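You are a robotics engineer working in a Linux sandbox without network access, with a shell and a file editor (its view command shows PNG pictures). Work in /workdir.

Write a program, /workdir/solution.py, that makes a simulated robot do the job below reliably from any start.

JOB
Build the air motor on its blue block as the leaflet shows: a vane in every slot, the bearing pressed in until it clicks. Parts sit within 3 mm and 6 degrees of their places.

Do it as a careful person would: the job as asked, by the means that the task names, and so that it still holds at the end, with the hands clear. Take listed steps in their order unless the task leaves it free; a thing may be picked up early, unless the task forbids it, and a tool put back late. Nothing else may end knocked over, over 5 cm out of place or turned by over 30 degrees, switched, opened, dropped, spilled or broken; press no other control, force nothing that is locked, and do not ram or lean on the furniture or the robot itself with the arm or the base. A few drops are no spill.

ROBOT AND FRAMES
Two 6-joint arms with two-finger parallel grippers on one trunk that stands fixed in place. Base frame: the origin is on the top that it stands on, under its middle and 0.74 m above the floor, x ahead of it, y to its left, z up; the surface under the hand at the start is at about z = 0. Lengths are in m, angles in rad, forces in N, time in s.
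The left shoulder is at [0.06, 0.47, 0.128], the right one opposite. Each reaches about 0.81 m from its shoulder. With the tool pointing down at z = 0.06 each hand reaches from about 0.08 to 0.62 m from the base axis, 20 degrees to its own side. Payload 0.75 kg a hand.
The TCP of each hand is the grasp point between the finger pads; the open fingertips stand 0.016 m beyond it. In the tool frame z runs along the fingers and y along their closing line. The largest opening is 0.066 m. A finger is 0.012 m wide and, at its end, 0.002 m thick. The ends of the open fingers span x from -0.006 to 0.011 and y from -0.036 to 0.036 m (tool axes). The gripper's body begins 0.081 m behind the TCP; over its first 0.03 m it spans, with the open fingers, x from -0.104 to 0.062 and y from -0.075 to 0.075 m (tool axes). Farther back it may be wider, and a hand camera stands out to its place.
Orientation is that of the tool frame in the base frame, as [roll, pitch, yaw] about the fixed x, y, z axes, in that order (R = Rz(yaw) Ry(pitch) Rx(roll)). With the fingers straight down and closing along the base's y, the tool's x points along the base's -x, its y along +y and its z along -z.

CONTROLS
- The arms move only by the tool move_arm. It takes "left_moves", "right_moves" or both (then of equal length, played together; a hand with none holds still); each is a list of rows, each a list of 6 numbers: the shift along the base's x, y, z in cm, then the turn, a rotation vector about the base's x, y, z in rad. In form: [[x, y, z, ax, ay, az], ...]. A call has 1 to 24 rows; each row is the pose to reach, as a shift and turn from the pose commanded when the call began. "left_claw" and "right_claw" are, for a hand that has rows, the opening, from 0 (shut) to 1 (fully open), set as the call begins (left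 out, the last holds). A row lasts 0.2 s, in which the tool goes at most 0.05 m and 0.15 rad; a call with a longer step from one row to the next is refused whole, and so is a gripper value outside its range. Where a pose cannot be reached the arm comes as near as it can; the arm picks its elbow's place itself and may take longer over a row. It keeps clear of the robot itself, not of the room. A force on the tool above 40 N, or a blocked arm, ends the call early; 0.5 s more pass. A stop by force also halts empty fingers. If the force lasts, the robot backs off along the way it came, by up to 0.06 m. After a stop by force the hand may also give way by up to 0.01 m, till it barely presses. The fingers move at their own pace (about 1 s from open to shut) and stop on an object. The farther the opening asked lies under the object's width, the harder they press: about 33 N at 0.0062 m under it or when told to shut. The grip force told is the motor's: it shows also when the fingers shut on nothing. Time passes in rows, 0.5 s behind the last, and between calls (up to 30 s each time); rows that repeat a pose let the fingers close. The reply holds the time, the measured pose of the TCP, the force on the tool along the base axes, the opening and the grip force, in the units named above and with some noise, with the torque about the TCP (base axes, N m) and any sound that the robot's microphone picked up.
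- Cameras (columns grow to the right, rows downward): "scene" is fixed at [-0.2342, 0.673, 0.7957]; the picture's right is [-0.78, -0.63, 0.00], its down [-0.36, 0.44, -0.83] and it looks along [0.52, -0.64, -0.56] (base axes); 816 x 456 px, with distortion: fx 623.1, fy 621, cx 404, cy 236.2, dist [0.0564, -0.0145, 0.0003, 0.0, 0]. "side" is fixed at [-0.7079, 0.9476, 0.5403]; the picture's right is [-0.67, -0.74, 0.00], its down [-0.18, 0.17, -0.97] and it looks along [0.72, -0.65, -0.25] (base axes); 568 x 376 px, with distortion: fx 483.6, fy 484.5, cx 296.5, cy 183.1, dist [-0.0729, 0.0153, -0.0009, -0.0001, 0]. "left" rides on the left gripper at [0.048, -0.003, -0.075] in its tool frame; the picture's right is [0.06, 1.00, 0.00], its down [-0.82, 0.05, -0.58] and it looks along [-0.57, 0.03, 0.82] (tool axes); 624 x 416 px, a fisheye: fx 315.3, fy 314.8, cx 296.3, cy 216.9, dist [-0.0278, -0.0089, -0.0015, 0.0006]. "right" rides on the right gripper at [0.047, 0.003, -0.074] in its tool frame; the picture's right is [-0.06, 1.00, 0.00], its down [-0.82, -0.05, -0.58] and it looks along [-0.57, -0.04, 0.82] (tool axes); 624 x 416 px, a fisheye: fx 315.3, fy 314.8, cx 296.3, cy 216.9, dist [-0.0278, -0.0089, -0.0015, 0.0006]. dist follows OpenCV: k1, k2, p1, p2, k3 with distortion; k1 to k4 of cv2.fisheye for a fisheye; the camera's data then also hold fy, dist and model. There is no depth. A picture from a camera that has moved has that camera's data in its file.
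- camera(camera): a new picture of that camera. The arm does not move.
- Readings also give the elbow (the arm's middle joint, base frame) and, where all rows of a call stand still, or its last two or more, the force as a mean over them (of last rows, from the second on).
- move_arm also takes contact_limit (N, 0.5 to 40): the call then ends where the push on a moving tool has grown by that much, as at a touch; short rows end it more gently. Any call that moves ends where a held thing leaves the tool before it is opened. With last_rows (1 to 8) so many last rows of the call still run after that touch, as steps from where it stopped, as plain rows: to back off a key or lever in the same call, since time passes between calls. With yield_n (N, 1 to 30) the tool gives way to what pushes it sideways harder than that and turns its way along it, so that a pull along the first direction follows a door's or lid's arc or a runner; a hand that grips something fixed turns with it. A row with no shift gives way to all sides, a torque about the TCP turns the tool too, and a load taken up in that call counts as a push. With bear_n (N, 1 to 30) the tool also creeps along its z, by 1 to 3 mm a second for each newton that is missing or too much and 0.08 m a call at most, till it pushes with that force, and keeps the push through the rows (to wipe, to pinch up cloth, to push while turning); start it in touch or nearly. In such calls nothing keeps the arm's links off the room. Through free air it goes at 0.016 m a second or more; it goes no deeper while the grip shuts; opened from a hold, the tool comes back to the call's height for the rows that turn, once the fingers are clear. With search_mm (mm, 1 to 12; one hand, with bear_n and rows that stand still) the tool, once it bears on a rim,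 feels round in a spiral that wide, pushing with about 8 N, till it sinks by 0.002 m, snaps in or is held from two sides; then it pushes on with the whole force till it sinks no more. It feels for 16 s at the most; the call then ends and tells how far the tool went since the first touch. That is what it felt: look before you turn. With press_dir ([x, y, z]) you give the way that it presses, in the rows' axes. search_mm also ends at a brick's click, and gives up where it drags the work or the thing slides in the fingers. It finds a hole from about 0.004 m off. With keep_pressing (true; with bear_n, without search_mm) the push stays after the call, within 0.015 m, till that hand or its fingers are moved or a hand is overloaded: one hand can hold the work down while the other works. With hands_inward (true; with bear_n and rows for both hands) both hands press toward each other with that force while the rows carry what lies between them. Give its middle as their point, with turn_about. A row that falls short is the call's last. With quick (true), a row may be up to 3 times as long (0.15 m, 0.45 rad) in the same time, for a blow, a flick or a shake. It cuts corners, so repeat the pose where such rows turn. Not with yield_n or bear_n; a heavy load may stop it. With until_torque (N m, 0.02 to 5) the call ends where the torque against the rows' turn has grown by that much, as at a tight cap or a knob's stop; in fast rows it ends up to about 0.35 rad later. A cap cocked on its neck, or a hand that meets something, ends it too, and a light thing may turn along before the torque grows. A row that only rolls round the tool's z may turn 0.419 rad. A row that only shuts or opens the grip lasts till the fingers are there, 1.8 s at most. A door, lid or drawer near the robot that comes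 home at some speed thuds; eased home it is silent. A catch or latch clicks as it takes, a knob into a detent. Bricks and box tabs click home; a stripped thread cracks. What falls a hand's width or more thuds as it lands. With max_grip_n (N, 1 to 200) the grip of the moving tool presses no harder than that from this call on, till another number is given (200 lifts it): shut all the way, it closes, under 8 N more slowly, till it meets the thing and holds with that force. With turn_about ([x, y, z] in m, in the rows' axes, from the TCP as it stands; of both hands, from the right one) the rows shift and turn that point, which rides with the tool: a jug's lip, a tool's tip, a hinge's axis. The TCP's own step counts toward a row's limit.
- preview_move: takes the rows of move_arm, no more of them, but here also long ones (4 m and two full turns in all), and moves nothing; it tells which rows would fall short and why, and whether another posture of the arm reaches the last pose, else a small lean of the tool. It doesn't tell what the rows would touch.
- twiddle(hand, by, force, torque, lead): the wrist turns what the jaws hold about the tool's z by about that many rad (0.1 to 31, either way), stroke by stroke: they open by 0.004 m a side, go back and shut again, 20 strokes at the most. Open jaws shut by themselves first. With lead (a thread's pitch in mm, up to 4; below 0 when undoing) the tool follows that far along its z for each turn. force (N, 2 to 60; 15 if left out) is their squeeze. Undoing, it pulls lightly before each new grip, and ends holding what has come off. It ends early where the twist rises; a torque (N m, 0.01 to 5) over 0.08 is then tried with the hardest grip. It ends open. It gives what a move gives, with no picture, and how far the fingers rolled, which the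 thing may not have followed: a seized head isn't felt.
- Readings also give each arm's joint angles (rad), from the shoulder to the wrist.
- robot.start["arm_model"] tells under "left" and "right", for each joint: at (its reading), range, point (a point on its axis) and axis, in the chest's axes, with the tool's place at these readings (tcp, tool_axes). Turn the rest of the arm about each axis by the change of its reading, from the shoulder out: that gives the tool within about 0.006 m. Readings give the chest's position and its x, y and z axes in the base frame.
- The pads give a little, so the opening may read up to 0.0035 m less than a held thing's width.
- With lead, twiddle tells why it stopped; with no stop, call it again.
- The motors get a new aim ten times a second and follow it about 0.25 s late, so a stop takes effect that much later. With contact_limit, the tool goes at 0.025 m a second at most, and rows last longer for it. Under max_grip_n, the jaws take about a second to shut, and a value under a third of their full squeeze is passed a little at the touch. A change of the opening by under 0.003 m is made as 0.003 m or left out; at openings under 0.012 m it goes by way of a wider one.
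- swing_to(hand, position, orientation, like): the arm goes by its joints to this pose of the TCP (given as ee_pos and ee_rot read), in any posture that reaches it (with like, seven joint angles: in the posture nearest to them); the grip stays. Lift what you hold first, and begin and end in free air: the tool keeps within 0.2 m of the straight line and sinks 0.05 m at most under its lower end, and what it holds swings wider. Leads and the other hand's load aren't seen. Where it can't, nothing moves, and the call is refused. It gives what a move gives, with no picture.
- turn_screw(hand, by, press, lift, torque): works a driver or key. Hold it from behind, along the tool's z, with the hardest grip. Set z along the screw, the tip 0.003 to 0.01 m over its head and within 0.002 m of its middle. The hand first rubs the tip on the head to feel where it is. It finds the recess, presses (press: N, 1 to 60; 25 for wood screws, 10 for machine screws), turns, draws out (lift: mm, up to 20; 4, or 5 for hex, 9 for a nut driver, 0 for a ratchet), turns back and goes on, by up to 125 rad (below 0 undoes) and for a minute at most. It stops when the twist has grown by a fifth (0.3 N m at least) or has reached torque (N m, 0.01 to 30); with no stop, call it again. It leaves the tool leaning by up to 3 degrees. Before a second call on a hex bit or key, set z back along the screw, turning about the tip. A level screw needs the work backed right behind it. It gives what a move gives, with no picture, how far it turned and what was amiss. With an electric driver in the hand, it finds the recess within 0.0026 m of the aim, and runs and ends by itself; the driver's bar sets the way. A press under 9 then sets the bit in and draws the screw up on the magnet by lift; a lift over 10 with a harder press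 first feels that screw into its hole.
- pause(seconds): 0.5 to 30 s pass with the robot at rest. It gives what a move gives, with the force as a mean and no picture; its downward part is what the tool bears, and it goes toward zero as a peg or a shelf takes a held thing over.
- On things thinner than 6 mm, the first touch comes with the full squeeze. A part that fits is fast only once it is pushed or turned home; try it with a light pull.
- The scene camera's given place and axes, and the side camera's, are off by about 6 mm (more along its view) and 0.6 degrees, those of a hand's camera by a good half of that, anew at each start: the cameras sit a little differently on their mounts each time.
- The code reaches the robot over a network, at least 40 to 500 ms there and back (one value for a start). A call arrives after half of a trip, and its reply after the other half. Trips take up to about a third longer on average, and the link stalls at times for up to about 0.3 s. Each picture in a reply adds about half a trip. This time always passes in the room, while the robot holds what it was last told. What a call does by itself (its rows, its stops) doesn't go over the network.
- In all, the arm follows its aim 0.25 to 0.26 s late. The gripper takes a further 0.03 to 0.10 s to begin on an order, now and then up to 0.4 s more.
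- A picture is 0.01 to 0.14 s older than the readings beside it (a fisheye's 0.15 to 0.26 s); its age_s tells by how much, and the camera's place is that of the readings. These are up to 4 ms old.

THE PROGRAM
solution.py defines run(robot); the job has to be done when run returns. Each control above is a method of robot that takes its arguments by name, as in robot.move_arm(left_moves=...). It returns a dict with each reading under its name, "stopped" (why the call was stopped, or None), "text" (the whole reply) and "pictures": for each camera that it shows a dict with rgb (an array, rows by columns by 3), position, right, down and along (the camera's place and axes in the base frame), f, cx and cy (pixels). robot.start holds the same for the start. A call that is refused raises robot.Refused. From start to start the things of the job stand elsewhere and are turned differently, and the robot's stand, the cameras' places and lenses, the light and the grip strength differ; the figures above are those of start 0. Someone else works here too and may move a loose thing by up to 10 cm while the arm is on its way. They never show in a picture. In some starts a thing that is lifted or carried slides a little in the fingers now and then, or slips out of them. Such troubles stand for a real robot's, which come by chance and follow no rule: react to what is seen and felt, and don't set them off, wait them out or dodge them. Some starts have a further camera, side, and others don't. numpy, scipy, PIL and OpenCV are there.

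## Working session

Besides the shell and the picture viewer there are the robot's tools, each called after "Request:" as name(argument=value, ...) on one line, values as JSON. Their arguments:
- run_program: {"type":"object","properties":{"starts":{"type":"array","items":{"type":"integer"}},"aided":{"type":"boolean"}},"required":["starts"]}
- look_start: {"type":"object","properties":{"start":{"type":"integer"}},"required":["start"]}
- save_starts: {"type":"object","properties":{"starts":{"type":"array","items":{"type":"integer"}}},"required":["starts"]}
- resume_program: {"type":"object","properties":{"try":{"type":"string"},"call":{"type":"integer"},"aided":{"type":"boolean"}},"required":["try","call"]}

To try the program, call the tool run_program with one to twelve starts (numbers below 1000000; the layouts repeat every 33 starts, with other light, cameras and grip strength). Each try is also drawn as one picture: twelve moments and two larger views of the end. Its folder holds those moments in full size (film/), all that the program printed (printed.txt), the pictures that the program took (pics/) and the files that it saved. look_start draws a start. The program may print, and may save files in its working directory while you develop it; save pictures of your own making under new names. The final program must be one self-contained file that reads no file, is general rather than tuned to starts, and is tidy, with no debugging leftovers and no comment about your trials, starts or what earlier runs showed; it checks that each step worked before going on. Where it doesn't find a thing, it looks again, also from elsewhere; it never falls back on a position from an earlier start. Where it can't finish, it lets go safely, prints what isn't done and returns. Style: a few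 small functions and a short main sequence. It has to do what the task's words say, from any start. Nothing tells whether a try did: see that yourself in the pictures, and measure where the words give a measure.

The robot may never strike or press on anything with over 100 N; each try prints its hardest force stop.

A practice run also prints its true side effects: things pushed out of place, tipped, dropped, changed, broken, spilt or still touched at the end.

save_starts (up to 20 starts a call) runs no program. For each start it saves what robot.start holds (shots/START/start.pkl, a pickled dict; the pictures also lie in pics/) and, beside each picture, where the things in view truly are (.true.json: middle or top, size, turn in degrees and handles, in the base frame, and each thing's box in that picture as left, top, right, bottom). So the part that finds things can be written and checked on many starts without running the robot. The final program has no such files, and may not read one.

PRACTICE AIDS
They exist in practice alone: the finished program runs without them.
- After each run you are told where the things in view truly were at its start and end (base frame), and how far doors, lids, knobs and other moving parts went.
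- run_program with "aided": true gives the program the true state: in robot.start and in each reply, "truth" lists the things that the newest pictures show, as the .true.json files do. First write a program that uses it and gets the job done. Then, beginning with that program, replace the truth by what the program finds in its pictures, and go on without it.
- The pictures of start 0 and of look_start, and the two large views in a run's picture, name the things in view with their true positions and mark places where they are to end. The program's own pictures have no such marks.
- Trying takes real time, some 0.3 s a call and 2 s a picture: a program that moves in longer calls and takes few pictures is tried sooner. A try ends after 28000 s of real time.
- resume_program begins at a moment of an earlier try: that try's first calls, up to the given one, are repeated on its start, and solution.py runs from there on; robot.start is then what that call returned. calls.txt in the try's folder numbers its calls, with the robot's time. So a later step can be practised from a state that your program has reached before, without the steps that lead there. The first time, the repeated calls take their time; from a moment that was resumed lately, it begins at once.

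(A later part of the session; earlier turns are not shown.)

```bash
cd /workdir && cat src/d_arm.py src/e_finding.py
```

```text
# ---------------------------------------------------------------- the arms

WIDE, NEAR, FINE = (30, 20, 12, 8, 4, 2.5, 2.5), (10, 6, 4, 2.5, 2.5), (5, 3, 2.5)
OPEN = 0.066
FRICTION, LAG = np.array([[3, 15, 10, 3, 5, 5], [0, -2, 14, 0, 0, 0]]) * 1e-3
STIFFNESS = np.array([45, 230, 230, 20, 45, 10])
GENTLY = np.array([0.3, 0.7, 0.7, 0.3, 0.7, 0.3])
CRUISING, LEVELS = 0.2, np.arange(0.05, 0.36, 0.03)
BODY = np.array([[(-24, -80, -120), (28, 80, -76)], [(-115, -22, -170), (0, 22, -76)], [(-40, -40, -240), (40, 40, -76)],
                 [(30, -30, -150), (67, 30, -62)]]) * MM


def gap_to_hand(points, shut, opened, load):
    """The least distance of points in the tool frame from a load's boxes and the gripper, which moves between two openings."""
    points = np.column_stack([points[:, 0], np.abs(points[:, 1]), points[:, 2]])
    rise = np.clip(0.016 - points[:, 2:], 0, 0.08)
    finger = ([-0.0014, shut / 2, -0.076] + rise * [-0.36, 0, 0], [0.0086, opened / 2 + 0.002, 0.016] + rise * [0.19, 0.45, 0])
    return min(np.linalg.norm(points - np.clip(points, *box), axis=1).min(initial=0.05) for box in (finger, *BODY, *load))


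def rows_between(a, b):
    """How many rows it takes from one posture to another at an easy pace."""
    poses = [tool_at(np.zeros(3), q) for q in np.linspace(a, b, 5)]
    steps = [inverse(T) @ U for T, U in zip(poses, poses[1:])]
    most = max(max(np.linalg.norm(step[:3, 3]) / 0.036, np.linalg.norm(turn_of(step)) / 0.13) for step in steps)
    return max(4 * most, abs(a[2] - b[2]) / 0.18)


def drawn_in(q):
    return np.array([q[0], -0.35, 1.95, 0, 1.55, q[5]])


def path_through(*corners):
    """Postures a row apart."""
    return [q for a, b in zip(corners, corners[1:]) for q in np.linspace(a, b, 3 + int(rows_between(a, b)))]


class Arm:
    """One arm with its camera. It learns how the true hand differs from the readings and from the commands."""

    def __init__(self, robot, side, bench):
        self.robot, self.side, self.bench, self.reply = robot, side, bench, robot.start
        self.shoulder = np.add(robot.start['chest position'], robot.start['arm_model'][side]['point'][1])
        self.command = self.reading
        self.mount = inverse(self.reading) @ Picture(robot.start['pictures'][side]).eye
        self.errors, self.slack = np.zeros(14), np.zeros(6)
        self.aim, self.lag, self.way = self.joints, LAG, np.zeros(6)
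        self.parked, self.mishaps = False, []

    @property
    def reading(self):
        T = pose(self.reply[self.side + '_ee_pos'])
        T[:3, :3] = Rotation.from_euler('xyz', self.reply[self.side + '_ee_rot']).as_matrix()
        return T

    @property
    def joints(self):
        return joints_for(self.shoulder, self.reading)

    @property
    def opening(self):
        return self.reply[self.side + '_gripper_width']

    @property
    def push(self):
        return self.reply[self.side + '_ft_force'][2]

    @property
    def pose(self):
        return self.hand_at(self.joints + self.slack, self.errors)

    def hand_at(self, q, errors):
        """True hand pose for joint readings; errors are six joint offsets, two sags and the camera's seat."""
        sag = [0, errors[6] * np.sin(q[1] + 0.2), errors[7] * np.sin(q[1] + q[2]), 0, 0, 0]
        return tool_at(self.shoulder, q + errors[:6] + sag)

    def readings_for(self, T):
        q = joints_for(self.shoulder, T)
        return q - self.errors[:6] - [0, self.errors[6] * np.sin(q[1] + 0.2), self.errors[7] * np.sin(q[1] + q[2]), 0, 0, 0]

    def eye_at(self, hand, errors):
        return hand @ self.mount @ pose(errors[8:11], errors[11:14])

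    # seeing

    def picture(self, fingers_hidden=True):
        picture = Picture(self.robot.camera(camera=self.side)['pictures'][self.side])
        picture.eye = self.eye_at(self.pose, self.errors)
        for sign in (1, -1) if fingers_hidden else ():
            corners = finger_edges(self.opening, sign) + np.outer([2, 2, 1, 0, 0, 0], [0, sign, 0])
            rim = np.vstack([line(a, b, ANY, 8) for a, b in zip(corners, corners[1:])])[:, :3]
            picture.cover(apply(inverse(picture.eye) @ self.pose, rim))
        return picture

    def frames(self, things, errors, slack, shifts):
        """The things in the camera's frame, for a guess at all that is unknown."""
        world = {self: self.hand_at(self.joints + slack, errors)}
        for thing, shift in zip(things, np.reshape(shifts, (-1, 6))):
            base = np.eye(4) if thing.parent is None else world[thing.parent] if thing.parent in world else thing.parent.pose
            world[thing] = base @ thing.shifted(shift)
        camera = inverse(self.eye_at(world[self], errors))
        return [camera @ world[thing] for thing in things]

    def fit(self, picture, things, reaches):
        cov = block_diag(np.eye(6) * 0.002 ** 2, *[thing.cov for thing in things])
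        x, cov, counts = adjust(picture, things, lambda x: self.frames(things, self.errors, self.slack + x[:6], x[6:]), cov, reaches)
        for thing, count in zip(things, counts):
            thing.seen, thing.fitting = count
            thing.found = thing.fitting >= max(0.45 * thing.seen - 4, 4 * thing.held) and np.sum(counts, 0)[1] >= 20
        return x, cov

    def look(self, picture, things, reaches=FINE):
        """Measures the things (parents first) and the hand's own slack in one picture, if the lowest and topmost fit."""
        x, cov = self.fit(picture, things, reaches)
        standing = [thing for thing in things if not thing.held]
        if standing and not (standing[0].found and standing[-1].found):
            return False
        self.slack = self.slack + x[:6]
        picture.eye = self.eye_at(self.pose, self.errors)
        for k, thing in enumerate(things):
            own = slice(6 + 6 * k, 12 + 6 * k)
            thing.at, thing.cov = thing.shifted(x[own]), cov[own, own]
        return True

    # moving

    def rows(self, poses):
        rows = [[*(100 * (T[:3, 3] - self.command[:3, 3])), *turn_of(T @ inverse(self.command))] for T in poses]
        return {self.side + '_moves': np.array(rows).tolist()}

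    def admits(self, T):
        """Whether a pose is so far from the arm's own base that the robot goes there, with a little to spare."""
        inward = (self.shoulder - T[:3, 3]) * [1, 1, 0]
        if np.linalg.norm(inward) > 0.26:
            return True
        down = [self.over(pose(0.03 * inward) @ T, height) for height in (0.1, -0.003)]
        way = [*np.linspace(drawn_in(self.aim), drawn_in(down[0]), 6), *np.linspace(drawn_in(down[0]), down[0], 4), down[1]]
        return 'fall short' not in self.robot.preview_move(**self.rows([tool_at(self.shoulder, q) for q in way]))['text']

    def send(self, poses, **options):
        """Plays poses as rows; tells whether they ran to their end."""
        try:
            self.reply = self.robot.move_arm(**self.rows(poses), **options)
        except self.robot.Refused as refusal:
            raise Trouble(f'a move was refused: {refusal}')
        self.command = poses[-1]
        if self.reply['stopped'] or 'bear_n' in options:
            self.take_up()
        return not self.reply['stopped']

    def take_up(self):
        """Reckons the command anew from the readings."""
        self.aim = self.joints + self.slack
        self.command = tool_at(self.shoulder, self.aim + self.way * FRICTION - self.lag)

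    def give(self, q):
        """How far each joint gives for a newton from below."""
        heights = np.array([tool_at(self.shoulder, q + turn)[2, 3] for turn in 1e-4 * np.eye(6)])
        return (heights - tool_at(self.shoulder, q)[2, 3]) / 1e-4 / STIFFNESS

    def follow(self, waypoints, load=0, **options):
        """Goes through joint readings; each joint is commanded ahead by as much as friction and a load hold it back.

        A stretched arm goes slowly, as its friction then reads as a large force.
        """
        if np.isnan(waypoints).any():
            raise Trouble('a place is out of reach')
        poses, q, rest = [], joints_for(self.shoulder, self.command), self.aim
        for self.aim in waypoints:
            turning = np.abs(self.aim - rest) > 0.002
            self.way, rest = np.where(turning, np.sign(self.aim - rest), self.way), np.where(turning, self.aim, rest)
            goal = np.clip(self.aim + self.way * FRICTION - self.lag - load * self.give(self.aim), LOWEST, HIGHEST)
            n = 1 + int(rows_between(q, goal) / np.clip((min(q[2], goal[2]) - 0.55) / 0.6, 0.25, 1))
            poses += [tool_at(self.shoulder, q + (goal - q) * k / n) for k in range(1, n + 1)]
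            q = goal
        return all(self.send(poses[k:k + 24], **options) for k in range(0, len(poses), 24))

    def learn(self, gain=1.0):
        """Takes what the joints have fallen short of their aim as the lag to expect."""
        short = np.clip(self.lag + gain * (self.joints + self.slack - self.aim), -0.07, 0.07) - self.lag
        self.aim, self.lag = self.aim + short, self.lag + short

    def grip(self, opening):
        self.send([self.command] * 2, **{self.side + '_claw': float(np.clip(opening / OPEN, 0, 1))})

    def holds(self, part):
        return max(part.width - 0.003, 0.0009) < self.opening < part.width + 0.002

    def rise(self, height):
        way = [self.over(self.pose, step) for step in np.linspace(0, height, 2 + int(height / 0.007))[1:]]
        for stretch in np.array_split(way, 1 + (height > 0.05)):
            self.learn(GENTLY)
            self.follow(stretch)

    def over(self, T, height):
        """Joint readings for a pose raised straight up, and from the shoulder once the arm is too stretched for that."""
        for straight in np.linspace(height, 0, 12):
            q = self.readings_for(up(straight) @ T)
            if q[2] > 0.72:
                break
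        return q if straight == height else self.above(q, T[2, 3] + height)

    def above(self, q, height):
        """The same posture, raised from the shoulder till the TCP is at least that high."""
        for _ in range(3):
            tcp = self.hand_at(q, self.errors)[:3, 3]
            q = q - [0, max(height - tcp[2], 0) / max(np.linalg.norm(tcp - self.shoulder), 0.2), 0, 0, 0, 0]
        return q

    def way_down(self, T, height):
        """Joint readings that end at T with every joint last turning its usual way, so that friction repeats."""
        way = [self.over(T, height * share) for share in (1, 1, 1, 0.9, 0.6, 0.3, 0)]
        return np.array(way) - np.outer([0, 1, 0.4, 0, 0, 0, 0], [0.009, 0, 0, 0.01, 0, 0.012])

    def clearance(self, q, obstacles, openings=(0, OPEN), load=()):
        """The least distance of the hand and forearm from the obstacles, the table and the arm's own base."""
        hand = self.hand_at(q, self.errors)
        points = np.vstack([apply(inverse(hand), obstacles), apply(inverse(tool_at(self.shoulder, q)), TRUNK)])
        points = points[np.all(np.abs(points + [0.02, 0, 0.07]) < [0.14, 0.13, 0.2], 1)]
        elbow = apply(pose(self.shoulder, (0, 0, q[0])) @ pose(turn=(0, q[1], 0)), UPPER_ARM)
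        forearm = apply(hand, [0, 0, -HAND]) - elbow
        along = np.clip((obstacles - elbow) @ forearm / FOREARM ** 2, 0, 1)
        lowest = hand[2, 3] + np.min(BODY * hand[2, :3], axis=1).sum(1).min()
        beside = np.linalg.norm(elbow + along[:, None] * forearm - obstacles, axis=1).min() - 0.04
        x, y, z = (apply(hand, [(0, 0.075, -0.09), (0, -0.075, -0.09)]) - self.shoulder).T
        own_base = np.maximum(np.hypot(x, y) - 0.13, z - 0.025).min()
        return min(gap_to_hand(points, *openings, load), lowest, beside, own_base)

    def lifted(self, path, room):
        """A path at cruising height, but higher or lower where that gives more room; with its cost in front."""
        grid = [[self.above(q, height) for height in LEVELS] for q in path]
        costs = np.maximum(4 - 100 * np.array([list(map(room, column)) for column in grid]), 0) ** 3
        costs[[0, -1]] = np.cumsum(costs[[0, -1]], 1)
        ways = [(0, [])] * len(LEVELS)
        for column, extra in zip(grid, costs + np.maximum(LEVELS - CRUISING, 60 * (CRUISING - LEVELS))):
            best = [min(ways[max(k - 1, 0):k + 2], key=first) for k in range(len(ways))]
            ways = [(cost + more, way + [q]) for (cost, way), more, q in zip(best, extra, column)]
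        return min(ways, key=first)

    def route(self, goal):
        """A way to a posture that keeps clear, swung round at full reach or with the hand drawn in."""
        load = [apply(inverse(self.pose), part.points) for part in self.bench.carried if part.parent is self]
        room = partial(self.clearance, obstacles=self.bench.obstacles(), load=[(points.min(0), points.max(0)) for points in load])
        direct = [self.above(q, CRUISING) for q in path_through(self.above(self.aim, CRUISING), self.above(goal, CRUISING))]
        if min(map(room, direct)) > 0.035:
            return direct
        paths = path_through(self.aim, goal), path_through(self.aim, drawn_in(self.aim), drawn_in(goal), goal)
        return min([self.lifted(path, room) for path in paths], key=first)[1]

    def travel(self, T):
        """Goes over everything and comes down to T; the other arm makes way."""
        for other in self.bench.arms:
            if other is not self:
                other.park()
        way = self.way_down(T, 0.025)
        if np.isnan(way).any():
            raise Trouble('a place is out of reach')
        near = np.linalg.norm(self.pose[:2, 3] - T[:2, 3]) < 0.02 and np.abs(way[0] - self.aim)[3:].max() < 0.3
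        self.slack, self.lag, self.parked = np.zeros(6), LAG, False
        if not self.follow([*([] if near else self.route(way[0])), *way]):
            raise Trouble('the arm met something on its way')
        self.take_up()

    def park(self):
        if not self.parked:
            goal = np.array([0.45 * np.sign(self.shoulder[1]), -0.5, 1.7, 0, 1.9, 0])
            self.parked = self.follow([*self.route(goal), goal])

    def approach(self, T):
        self.follow(self.way_down(T, 0.018))

    def straight(self, T, step=0.004, **options):
        """Moves in a straight line from where the hand is aimed to T."""
        start = self.hand_at(self.aim, self.errors)
        shift, turn = T[:3, 3] - start[:3, 3], turn_of(inverse(start) @ T)
        n = 1 + int(max(np.linalg.norm(shift) / step, np.linalg.norm(turn) / (8 * step)))
        return self.follow([self.readings_for(pose(shift * s) @ start @ pose(turn=turn * s))
                            for s in np.arange(1, n + 1) / n], **options)


# ---------------------------------------------------------------- finding things

TABLE = np.array([(-0.2, -0.62), (0.68, 0.4)])
OUTLOOKS = ((0.22, -0.46), (0.37, -0.47), (0.48, -0.33), (0.28, -0.3), (0.11, -0.31), (0.07, -0.18), (0.3, -0.14), (0.14, -0.08),
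            (0.11, 0.31), (0.26, 0.29), (0.36, 0.18), (0.3, 0.05), (0.14, 0.17), (-0.06, 0.09))
VIEWS = ((0.17, 0, 0), (0.13, 0, 0.4), (0.12, 0.8, 0), (0.12, -0.8, 0), (0.1, 0.3, -0.2), (0.1, -0.3, 0.2))


def search(picture, thing, area, count=3):
    """The best places (score, pose) for a thing's pattern in an area of the table."""
    pattern, step = np.vstack(thing.pattern), thing.step
    rim = int(np.linalg.norm(pattern[:, :2], axis=1).max() / step) + 2
    xs, ys = [np.arange(low - rim * step, high + rim * step, step) for low, high in np.transpose(area)]
    kinds, kind_of = np.unique(pattern[:, [2, 6, 7, 8]], axis=0, return_inverse=True)
    falls = []
    for z, *colour in kinds:
        uv = picture.pixels(apply(inverse(picture.eye), np.stack(np.meshgrid(xs, ys, z, indexing='ij'), -1)[:, :, 0]))
        plan = cv2.GaussianBlur(picture.sample(np.log(picture.rgb + 12) @ np.float32(colour), uv), (0, 0), 0.8)
        fall = -np.array(np.gradient(plan)) * cv2.erode(picture.sample(picture.mask, uv), np.ones((5, 5)))
        falls.append(fall / (np.hypot(*fall) + 0.025))
    best = np.full((len(xs) - 2 * rim, len(ys) - 2 * rim), -1.0)
    best_turn = np.zeros(best.shape)
    for turn in thing.turns:
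        score = np.zeros(best.shape, np.float32)
        for (x, y, _, tx, ty, *_), kind in zip(placed(spin(turn), pattern).tolist(), kind_of.ravel()):
            i, j = rim + round(x / step), rim + round(y / step)
            fall = falls[kind][:, i:i + best.shape[0], j:j + best.shape[1]]
            score += ty * fall[0] - tx * fall[1]
        best_turn[score > best] = turn
        best = np.maximum(best, score)
    places = []
    for _ in range(count):
        i, j = np.unravel_index(np.argmax(best), best.shape)
        places.append((best[i, j] / len(pattern), flat(xs[i + rim], ys[j + rim], best_turn[i, j])))
        cv2.circle(best, (int(j), int(i)), int(0.03 / step), -1, -1)
    return places


def around(point, reach):
    return np.clip(point[:2] + np.array([[-reach], [reach]]), *TABLE)


def turn_anew(picture, thing):
    """Turns a thing so that its mark, if it has one, lies where a spot stands out most from an even surround."""
    if thing.mark:
        middle, radius, step = thing.mark
        turns, rings = np.arange(0, TURN - 1e-6, step), np.vstack([arc(middle, radius * k, ANY, 12) for k in (0.4, 0.9, 1.5)])
        uv = picture.pixels(np.array([apply(inverse(picture.eye) @ thing.pose @ spin(turn), rings[:, :3]) for turn in turns]))
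        colours = np.log(picture.sample(picture.rgb, uv) + 12)
        unlike = np.abs(colours - np.median(colours[:, 24:], 1, keepdims=True)).sum(-1)
        score = unlike[:, :24].mean(1) - 2 * unlike[:, 24:].mean(1) + 9 * picture.sample(picture.mask, uv).min(1)
        LASTSCORE[:] = [turns, score]  #D
        thing.at = thing.at @ spin(turns[np.argmax(score)])
        thing.cov = thing.cov + np.diag([0, 0, 0, 0, 0, 0.02 ** 2])


def reachable(arm, T):
    q = arm.readings_for(T)
    return bool(np.all((q > LOWEST + [0.08, 0.08, 0.65, 0.08, 0.08, 0.08]) & (q < HIGHEST - 0.05)))


def look_at(arm, point, distance, yaw=0.0, lean=0.0):
    """Points the hand at a place from a distance, past what it holds, leaning outwards or standing off as far as it must."""
    outward, obstacles = bearing_of(point - arm.shoulder), arm.bench.obstacles()
    past = np.array([0.04, 0.12 * np.sign(arm.shoulder[1]), -0.06]) * len(arm.bench.carried)
    for further in (0, 0.04, 0.09, 0.15):
        for more in np.arange(0, 1.05 - lean, 0.1):
            T = pose(point) @ spin(outward) @ pose(turn=(0, -more, 0)) @ pointing_down(yaw, lean) @ pose(past) @ up(-distance - further)
            if reachable(arm, T) and reachable(arm, up(0.025) @ T) and T[2, 3] > 0.12 \
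                    and arm.clearance(arm.readings_for(T), obstacles) > 0.035:
                arm.travel(T)
                return True
    return False


def snapshot(*objects):
    return [(item, dict(vars(item))) for item in objects]


def recall(states):
    for item, state in states:
        vars(item).update(state)


def best_guess(arm, picture, things, guesses, least, reaches):
    """Fits the things from each guess at the held or else the lowest one's pose; keeps the best fit if it beats a least share."""
    thing, before = things[-1 if things[-1].held else 0], snapshot(arm, picture, *things)
    fits = [(least, before)]
    for at in guesses:
        if max(share for share, _ in fits) < 0.9:
            recall(before)
            thing.at = at
            thing.doubt(1 if thing.held else 2)
            arm.look(picture, things, reaches)
            turn_anew(picture, thing)
            arm.look(picture, things, NEAR)
            fits.append((thing.share, snapshot(arm, picture, *things)))
    if len(fits) > 1 and (least < 0.9 or not thing.held): print(' guesses', thing.name, [round(f[0], 2) for f in fits])  #D
    best = max(fits, key=first)[1]
    recall(best)
    return best is not before


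def facing(thing, at, yaw):
    """A pose or, for a thing that looks alike from both ends, its half turn if that is nearer to a yaw."""
    return at @ spin(np.pi * (thing.turns[-1] < np.pi and abs(wrap(yaw_of(at) - yaw)) > np.pi / 2))


def clear_view(arm):
    """A new picture, masked where the hand holds something."""
    picture = arm.picture()
    for part in arm.bench.carried:
        picture.blank(part.points)
    return picture


def spot(arm, thing, reach):
    """Seeks a loose thing in a new picture, within reach of where it was."""
    picture, yaw = clear_view(arm), yaw_of(thing.at)
    guesses = [guess for score, at in search(picture, thing, around(thing.at[:3, 3], reach)) if score > 0.25
               for guess in (facing(thing, at, yaw), flat(*at[:2, 3], yaw))]
    before = thing.at  #D
    found = best_guess(arm, picture, arm.bench.stack if thing is arm.bench.block else [thing], guesses, 0.6, NEAR)
    print(' spot', thing.name, found, thing.seen, thing.fitting, (thing.at - before)[:2, 3] * 1e3, off_truth(thing))  #D
    return found


def locate(bench, thing):
    """Finds a loose thing anew: from close by, from further off if it is not there, and at last on the whole table."""
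    for distance, reach, yaw in ((0.1, 0.04, 0), (0.22, 0.13, 0), (0.2, 0.13, 1)) if thing.known else ():
        arm = bench.nearest(thing.pose[:3, 3])
        if look_at(arm, apply(thing.pose, [0, 0, 0.03]), distance, yaw) and spot(arm, thing, reach):
            if reach < 0.1 or look_at(arm, apply(thing.pose, [0, 0, 0.03]), 0.1) and spot(arm, thing, 0.02):
                return
    survey(bench, [thing])


def outlook(bench, point, yaw):
    arm = bench.nearest(point)
    return [(point, clear_view(arm))] if look_at(arm, point, 0.28, yaw, -0.15) else []


def seek(bench, thing, views, yaw):
    """Checks the likeliest places in the views from close by."""
    places, tried = [], []
    for point, picture in views:
        for other in bench.things:
            if other.known and other.parent is None:
                picture.blank(other.points)
        places += search(picture, thing, around(point, 0.27))
    print('seek', thing.name, [(int(s * 100), near_truth(thing, at)) for s, at in sorted(places, key=lambda place: -place[0])[:5]])  #D
    for _, at in sorted(places, key=lambda place: -place[0]):
        if len(tried) < 4 and all(np.linalg.norm((at - other)[:2, 3]) > 0.02 for other in tried):
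            tried.append(at)
            arm = bench.nearest(at[:3, 3])
            if look_at(arm, apply(at, [0, 0, 0.03]), 0.1) and spot(arm, thing.put(None, facing(thing, at, yaw), LYING), 0.025):
                return
    thing.put(None, None, LYING)


def survey(bench, things):
    """Looks over the whole table for the things, and once more with the hands turned."""
    before, yaws = snapshot(*things), [yaw_of(thing.pose) if thing.known else 0 for thing in things]
    for thing in things:
        thing.put(None, None, LYING)
    for yaw in (0, 0.9):
        views = [view for x, y in OUTLOOKS for view in outlook(bench, np.array([x, y, 0]), yaw)]
        checkpoint('views%d' % DEV['calls'], dict(bench=bench, views=small(views)))  #D
        for thing, former in zip(things, yaws):
            if not thing.known:
                seek(bench, thing, views, former)
            if not thing.known and thing.fallen:
                seek(bench, thing.fallen, views, former)
                thing.put(thing.fallen, LAID, np.zeros(6))
        if all(thing.known for thing in things):
            return
    lost = [(thing, state) for thing, state in before if not thing.known]
    recall(lost)
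    raise Trouble('the ' + ' and the '.join(thing.name for thing, _ in lost) + ' cannot be found')


def calibrate(arm, block):
    """Learns the arm's joint offsets and its camera's seat from several views of the block and of the fingers."""
    fingers = Thing('fingers', lambda eye: fingers_outline(arm.opening)).put(arm, np.eye(4), np.zeros(6))
    cov = np.diag(np.array([20, 4, 15, 30, 30, 60, 2, 8, 3, 3, 6, 6, 6, 6, 20, 20, 0.1, 1, 1, 100]) ** 2 * 1e-6)
    arm.errors, good = np.zeros(14), 0
    for view in VIEWS:
        if not look_at(arm, apply(block.pose, [0, 0, 0.034]), *view):
            continue
        picture = arm.picture(False)
        if not good:
            block.at = search(picture, block, around(block.pose[:3, 3], 0.12))[0][1]
        x, after, counts = adjust(
            picture, [block, fingers],
            lambda x: arm.frames([block, fingers], arm.errors + x[:14], x[20:], np.append(x[14:20], np.zeros(6))),
            block_diag(cov, np.eye(6) * 0.0012 ** 2), WIDE)
        print('calibrate', counts, np.round((arm.errors + x[:14]) * 1e3).astype(int))  #D
        if counts[0][1] > max(60, 0.55 * counts[0][0]):
            arm.errors, block.at, cov, good = arm.errors + x[:14], block.shifted(x[14:20]), after[:20, :20], good + 1
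            picture.eye = arm.eye_at(arm.hand_at(arm.joints + x[20:], arm.errors), arm.errors)
            turn_anew(picture, block)
    return block.put(None, block.at, LYING).at if good > 3 else None


def agree(arms, places):
    """Turns each arm's zero about its shoulder so that both find the block at the same place."""
    swings = [[*np.cross([0, 0, 1], at[:3, 3] - arm.shoulder)[:2], 0.3] for arm, at in zip(arms, places)]
    apart = [*(places[1] - places[0])[:2, 3], 0.3 * wrap(yaw_of(inverse(places[0]) @ places[1]), np.pi), 0, 0]
    turns = np.linalg.lstsq(np.vstack([np.transpose(swings) * [1, -1], 0.1 * np.eye(2)]), apart, rcond=None)[0]
    for arm, turn in zip(arms, turns):
        arm.errors[0] += turn


def overview(bench):
    """Finds the leaflet and the block roughly with the scene camera, before and after the arms make way."""
    for _ in range(2):
        scene = Picture(bench.robot.camera(camera='scene')['pictures']['scene'])
        for thing in (bench.leaflet, bench.block):
            thing.put(None, search(scene, thing, TABLE)[0][1], LYING)
            print('overview', thing.name, off_truth(thing))  #D
        for arm in bench.arms:
            arm.park()


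def get_bearings(bench):
    """Calibrates both arms on the block."""
    block, rough = bench.block, bench.block.pose
    arms = sorted(bench.arms, key=lambda arm: -np.linalg.norm(arm.shoulder - rough[:3, 3]))
    places = [calibrate(arm, block) for arm in arms]
    if any(at is None for at in places):
        survey(bench, [block])
        raise Trouble('the block cannot be measured')
    agree(arms, places)
    block.mark = None
    locate(bench, block)
    bench.leaflet.at = pose(np.clip((block.pose - rough)[:3, 3], -0.03, 0.03)) @ bench.leaflet.at
    print('leaflet', off_truth(bench.leaflet))  #D


def find_parts(bench):
    survey(bench, [thing for thing in bench.loose if not thing.known])
```

```bash
cd /workdir && sed -n 1,290p src/f_steps.py
```

```text
# ---------------------------------------------------------------- planning

def strain(arm, T, obstacles, openings=(0, OPEN)):
    """How awkward it is to work at a hand pose and above it; infinite without reach or room."""
    postures = np.array([arm.readings_for(up(height) @ T) for height in (0, 0.035, 0.07)])
    play = np.minimum(postures - LOWEST, HIGHEST - postures)
    if not np.all(play > 0.04):
        return np.inf
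    room = min(arm.clearance(q, obstacles, openings) for q in postures[::2])
    headroom = arm.clearance(arm.above(postures[1], CRUISING), obstacles)
    stretch, twist, lean = np.maximum(1.3 - postures[:, 2], 0), postures[0, [3, 5]], np.pi - tilt_of(T)
    cost = np.mean(0.6 / play) + 2 * stretch @ stretch + 0.05 * twist @ twist + 1.25 * lean ** 2
    cost += sum(np.abs(q - postures[0]).max() < 0.12 for q in arm.mishaps)
    return np.inf if room < 0.001 else cost + 0.002 / room + 0.002 / max(headroom, 0.001)


def seat_strain(arm, part, seat, grip, obstacles):
    """The strain of setting a part on a seat; a seat or pin hole off the motor's axis is best looked at from outside."""
    outward, T = (seat @ (PIN_HOME if part.mark else np.eye(4)) - arm.bench.block.pose)[:2, 3], seat @ grip
    return strain(arm, T, obstacles, (part.width, part.width + 0.012)) - 50 * outward @ T[:2, 0]


def stood_up(T, angle):
    """The pose of a rotor that lay at T and is raised by an angle, with its short end just over the table."""
    T = T @ up(0.034) @ pose(turn=(0, -angle, 0)) @ up(-0.034)
    return up(0.001 - apply(T, [(0.02, 0, 0.0123), (0.005, 0, 0)])[:, 2].min()) @ T


def ways(bench, part, seats):
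    """The ways (cost, arm, grip, seat's number) to move a part to one of the seats."""
    obstacles, slender = bench.obstacles(part), 0 < part.width < 0.005
    starts, leans, yaws = [part.pose], np.arange(0.15 if slender else -0.3, 0.91, 0.15), part.sides
    if part.lying:
        starts, leans, yaws = [stood_up(part.pose, k * np.pi / 4) for k in range(3)], np.arange(-1.1, 1.11, 0.1), (0, np.pi)
    for arm, lean, yaw in product(bench.arms, leans, yaws):
        grip = up(part.hold + 0.003 * abs(lean)) @ pointing_down(yaw, lean) @ inverse(TIPS)
        cost = max(strain(arm, start @ grip, obstacles, (part.width, part.opening)) for start in starts)
        for k, seat in enumerate(seats if cost < np.inf else []):
            yield cost + seat_strain(arm, part, seat, grip, obstacles), arm, grip, k


def plan(bench, part, seats):
    """The arm and the grip with which a part is moved most easily."""
    for cost, arm, grip, _ in sorted(ways(bench, part, seats), key=first):
        if cost < np.inf and arm.admits(part.pose @ grip):
            print('plan', part.name, arm.side, round(cost, 2), 'lean', round(np.pi - tilt_of(grip), 2), arm.readings_for(part.pose @ grip), arm.readings_for(seats[_] @ grip))  #D
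            return arm, grip
    raise OutOfReach(f'the {part.name} is out of reach')


# ---------------------------------------------------------------- keeping things in sight

SLIDES = ((0, 0), (0.006, 0), (0.012, 0), (0, 0.15), (0, -0.15), (0, 0.33), (0, -0.33))


def miss(now, wanted):
    """Sideways and upward distance, tilt and turn between two poses of a thing."""
    d = inverse(wanted) @ now
    return np.array([*d[:3, 3], tilt_of(d), yaw_of(d)])


def slid(part, turns=(0,)):
    """The poses that a held part may have slid, swung or turned to."""
    return [part.shifted([0, 0, 0, 0, swing, 0]) @ flat(0, 0, turn, -slide) for slide, swing in SLIDES for turn in turns]


def look_around(arm, picture, things):
    """Measures things that may stand a little off their place."""
    base, former, fits = things[0], things[0].at, []
    for thing in things:
        thing.doubt(3 if thing is base else 0 if thing.found or thing.held else 1)
    for x, y in product(range(-15, 16, 5), repeat=2):
        base.at = flat(x * MM, y * MM, 0) @ former
        arm.fit(picture, things, WIDE[2:])
        fits.append((sum(thing.fitting for thing in things) - np.hypot(x, y), base.at))
    base.at = max(fits, key=first)[1]
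    return arm.look(picture, things, WIDE[2:])


def track(arm, things):
    """Measures things that are about where they were; allows for more if they do not fit."""
    picture = arm.picture()
    for part in arm.bench.carried:
        if not arm.holds(part):
            raise Trouble(f'the {part.name} has slipped from the fingers')
    standing = [thing for thing in things if not thing.held]
    for thing in standing:
        thing.doubt(0.2)
    if not (arm.look(picture, things, NEAR) or look_around(arm, picture, things)):
        print('lost sight', [(t.name, t.seen, t.fitting) for t in things])  #D
        raise Trouble('the ' + ' and the '.join(thing.name for thing in standing if not thing.found) + ' cannot be seen')
    return picture


def measure_held(arm, things, turns=(0,)):
    """Measures how the last of the things sits in the fingers."""
    part, picture = things[-1], track(arm, things)
    if part.mark:
        turn_anew(picture, part)
        arm.look(picture, things, NEAR)
    best_guess(arm, picture, things, slid(part, turns), part.share + 0.08, WIDE[1:])
    if not part.found:
        raise Trouble(f'the {part.name} cannot be seen in the fingers')


def check_held(arm, picture, things):
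    """Makes sure that the last of the things still sits in the fingers as it was measured."""
    part, seat, before = things[-1], things[-1].at, snapshot(arm, *things)
    best_guess(arm, picture, things, slid(part), part.share + 0.3, WIDE[1:])
    steady = part.found and np.all(np.abs(miss(part.at, seat)) < [0.0005, 0.0005, 0.0005, 0.02, 0.02])
    recall(before)
    if not steady:
        raise Slid(f'the {part.name} has slid in the fingers')


def side_views(arm, T, thing):
    """Hand poses at the height and turn of T from which the camera sees a thing's top past the fingers, the easier first."""
    top, eye = apply(thing.pose, [0, 0, thing.height]), arm.eye_at(T, arm.errors)[:3, 3]
    rays = [T[:3, :3] @ [-0.21, side, 1] for side in (0.4, -0.4)]
    views = [pose(top - eye - ray * (top - eye)[2] / ray[2]) @ T for ray in rays]
    strains = [strain(arm, view, arm.bench.obstacles()) for view in views]
    return [views[k] for k in np.argsort(strains) if strains[k] < np.inf] or [T]


# ---------------------------------------------------------------- handling

PIN_HOME = pose((0, 0.0247, 0.0153))
NUDGES = np.array([(0, 0), (0, 0), (0.7, 0), (-0.7, 0), (0, 0.6), (0, -0.6), (1.4, 0), (-1.4, 0)])


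def settle(arm, things, wanted, point, tolerance):
    """Looks and comes down anew till the hand is at wanted(); the tolerance holds for a frame that rides with it."""
    for k in range(8):
        picture = track(arm, things)
        if things[-1].held:
            check_held(arm, picture, things)
        off = miss(arm.pose @ point(), wanted() @ point())
        print(' settle', things[-1].name, np.round(off * 1e3, 1), [(t.seen, t.fitting) for t in things])  #D
        if np.all(np.abs(off) < np.array(tolerance) * MM * (1 + 0.05 * k ** 2 + 0.1 * k)):
            return
        arm.learn(1 if k < 2 else 0.6)
        arm.approach(wanted())
    raise Trouble('the hand does not settle')


def reach_for(arm, part, grip):
    """Brings the open fingers down round a part."""
    things = [thing for thing in (part.parent, None if part.lying else part) if thing]
    things = arm.bench.stack if part in arm.bench.stack else things
    clear = part.height - apply(grip, TIPS[:3, 3])[2] + 0.01
    arm.grip(part.opening)
    arm.travel(up(clear + 0.012) @ part.pose @ grip)
    settle(arm, things, lambda: up(clear) @ part.pose @ grip, lambda: inverse(grip) @ up(part.hold), (1, 1, 3, 20, 20))
    for height in (0.006, 0):
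        arm.learn(GENTLY)
        arm.straight(up(height) @ part.pose @ grip)
    track(arm, things)
    print(' round', miss(arm.pose @ inverse(grip) @ up(part.hold), part.pose @ up(part.hold)) * 1e3, [(t.seen, t.fitting) for t in things])  #D


def grasp(arm, part, grip):
    reach_for(arm, part, grip)
    arm.grip(0)
    print(' width', arm.opening, arm.reply[arm.side + '_grip_force'])  #D
    if not arm.holds(part):
        raise Trouble(f'the fingers missed the {part.name}')


def take_hold(bench, part, goal):
    """Grips a thing so that it can be moved to the goal without lifting it; returns the arm and the grip."""
    arm, grip = plan(bench, part, [goal])
    grasp(arm, part, grip)
    return arm, inverse(part.pose) @ arm.pose


def stand_up(arm, part):
    """Raises a lying rotor by its shaft while the table bears its other end."""
    start = part.pose
    for angles in np.linspace(0, np.pi / 2, 20).reshape(4, 5):
        arm.learn(GENTLY)
        arm.follow([arm.readings_for(stood_up(start, angle) @ inverse(part.at)) for angle in angles])
        print(' stand', miss(part.pose, stood_up(start, angles[-1])) * 1e3, arm.reply[arm.side + '_ft_force'], arm.opening, held_truth(part))  #D


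def pick(arm, part, grip):
    """Lifts a part out; the closing fingers draw it to their middle."""
    grasp(arm, part, grip)
    lying, off = part.lying, inverse(TIPS) @ inverse(arm.pose) @ part.pose @ grip @ TIPS
    seat = TIPS @ pose(off[:3, 3] * [1, 0, 1], turn_of(off) * [0, 1, part.name != 'vane' and not lying]) @ inverse(grip @ TIPS)
    part.put(arm, seat, SLIDING * [0.5, 0.5, 0.2, 0.5, 0.3, 0.5])
    if lying:
        stand_up(arm, part)
    arm.rise(0.075 if part in arm.bench.stack else 0.04)
    arm.bench.stack = [thing for thing in arm.bench.stack if thing is not part]
    measure_held(arm, [part], SLOTS / 6 if lying else (0,))
    print(' held', part.seen, part.fitting, miss(part.at, seat) * 1e3, held_truth(part))  #D


def peek(arm, part, place):
    """From beside the motor, measures how the part sits in the fingers; for a part with a pin hole, also how the pin leans."""
    bench = arm.bench
    if part is bench.cylinder:
        bench.pin.put(bench.block, bench.pin.at, STANDING)
    for view in side_views(arm, place @ inverse(part.at), bench.pin if part.mark else bench.stack[-1])[:2 if part.mark else 1]:
        arm.travel(view)
        part.doubt(0.2)
        before = part.at  #D
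        measure_held(arm, bench.stack + [part])
        print(' peek', part.name, part.seen, part.fitting, miss(part.at, before) * 1e3, held_truth(part), (bench.pin.seen, bench.pin.fitting, apply(bench.pin.at, [0, 0, .068]) * 1e3) if part.mark else '')  #D
    part.put(arm, part.at, np.zeros(6))


def lower(arm, things, place, stops, enough):
    """Lowers the last of the things from stop to stop, taking aim at each; fails if it is held up or swings too early."""
    part, free = things[-1], arm.push
    for height in [*stops, stops[-1], stops[-1]]:
        arm.learn(GENTLY)
        arm.straight(place(height) @ inverse(part.at), 0.002)
        track(arm, things)
        short = miss(part.pose, place(height))[2]
        print(' lower', part.name, round(height * 1e3, 1), np.round(miss(part.pose, place(height)) * 1e3, 1), np.round(arm.push - free, 1), [(t.seen, t.fitting) for t in things], held_truth(part))  #D
        if not part.found or arm.push - free > 6 and short > 0.001 or height == stops[-1] and height + short < enough:
            break
    return height + short < enough


def insert(arm, part, parent, home, stops, tolerance):
    """Takes aim at the first stop and lowers the part through the others; draws back and aims anew where it sticks."""
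    bench, stops = arm.bench, np.array(stops) * MM
    stack_top = max(thing.pose[2, 3] + thing.height for thing in bench.stack)
    things = [thing for thing in bench.stack if not (part.mark and thing is bench.pin)] + [part]

    def place(height):
        shift = np.append(nudge @ arm.pose[:2, :2].T * MM, height)
        if part.mark:
            top = apply(bench.pin.at, [0, 0, bench.pin.height])
            share = np.clip((home[2, 3] + height - top[2] + 0.027) / 0.02, 0, 1)
            shift += share * bench.block.pose[:3, :3] @ ((top - PIN_HOME[:3, 3]) * [1, 1, 0])
        return pose(shift) @ parent.pose @ home

    for nudge in NUDGES:
        peek(arm, part, place(max(stops[0] + 0.02, stack_top + 0.02 - (parent.pose @ home)[2, 3])))
        arm.travel(place(stops[0] + 0.01) @ inverse(part.at))
        with suppress(Slid):
            settle(arm, things, lambda: place(stops[0]) @ inverse(part.at), lambda: part.at, tolerance)
            if lower(arm, things, place, stops[1:], max(stops[-1], 0) + tolerance[2] * MM):
                return
        print(' AGAIN')  #D
        arm.rise(stops[0] + 0.015 - miss(part.pose, place(0))[2])
    raise Trouble(f'the {part.name} does not go in')


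def push_home(arm, things, goal, most):
    """Pushes the hand straight down till it stalls at goal(), with up to most newtons; tells the height it got to."""
    lag, load, height = arm.lag, 0, (arm.pose - goal())[2, 3]
    for _ in range(28):
        arm.learn(0.6)
        arm.straight(up(height - 0.0012) @ goal(), 0.002, load=load)
        track(arm, things)
        before, height = height, (arm.pose - goal())[2, 3]
        print(' push', load, (apply(arm.pose, TIPS[:3, 3]) - apply(goal(), TIPS[:3, 3])) * 1e3, turn_of(arm.pose @ inverse(goal())) * 1e3, arm.reply[arm.side + '_ft_force'], np.round((arm.lag - lag) * 1e3), [m for m in in_motor() if 'pin' in m])  #D
        load += 2.5 * (before - height < 0.0007)
        if load > most or height < -0.003 or height < 0.001 and before - height < 0.0006 and load > 7:
            break
    arm.lag = lag
    for _ in range(2):
        arm.straight(up(height) @ goal())
        track(arm, things)
        arm.learn(0.6)
        print(' eased', (apply(arm.pose, TIPS[:3, 3]) - apply(goal(), TIPS[:3, 3])) * 1e3, turn_of(arm.pose @ inverse(goal())) * 1e3, arm.reply[arm.side + '_ft_force'], [m for m in in_motor() if 'pin' in m])  #D
    return height


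def let_go(arm, part):
    arm.grip(part.width + 0.012)
    arm.rise(0.045)
    arm.grip(OPEN)


def draw_out(bench, thing):
    """Slides a thing that stands too close to the robot a little towards the block, past its neighbours."""
    others = KDTree(bench.obstacles(*[other for other in bench.things if other.base is thing])[:, :2])
    shifts = [pose(apply(spin(way), [0.03, 0, 0])) for way in ALL_ROUND]
    goal = min(shifts, key=lambda shift: np.linalg.norm((shift @ thing.pose - bench.block.pose)[:2, 3])
               - 20 * min(others.query(apply(shift, thing.points)[:, :2])[0].min(), 0.012)) @ thing.pose
    arm, grip = take_hold(bench, thing, goal)
    bench.movable.remove(thing)
    arm.straight(up(0.002) @ goal @ grip)
    let_go(arm, thing.put(None, goal, LYING))
    locate(bench, thing)
```

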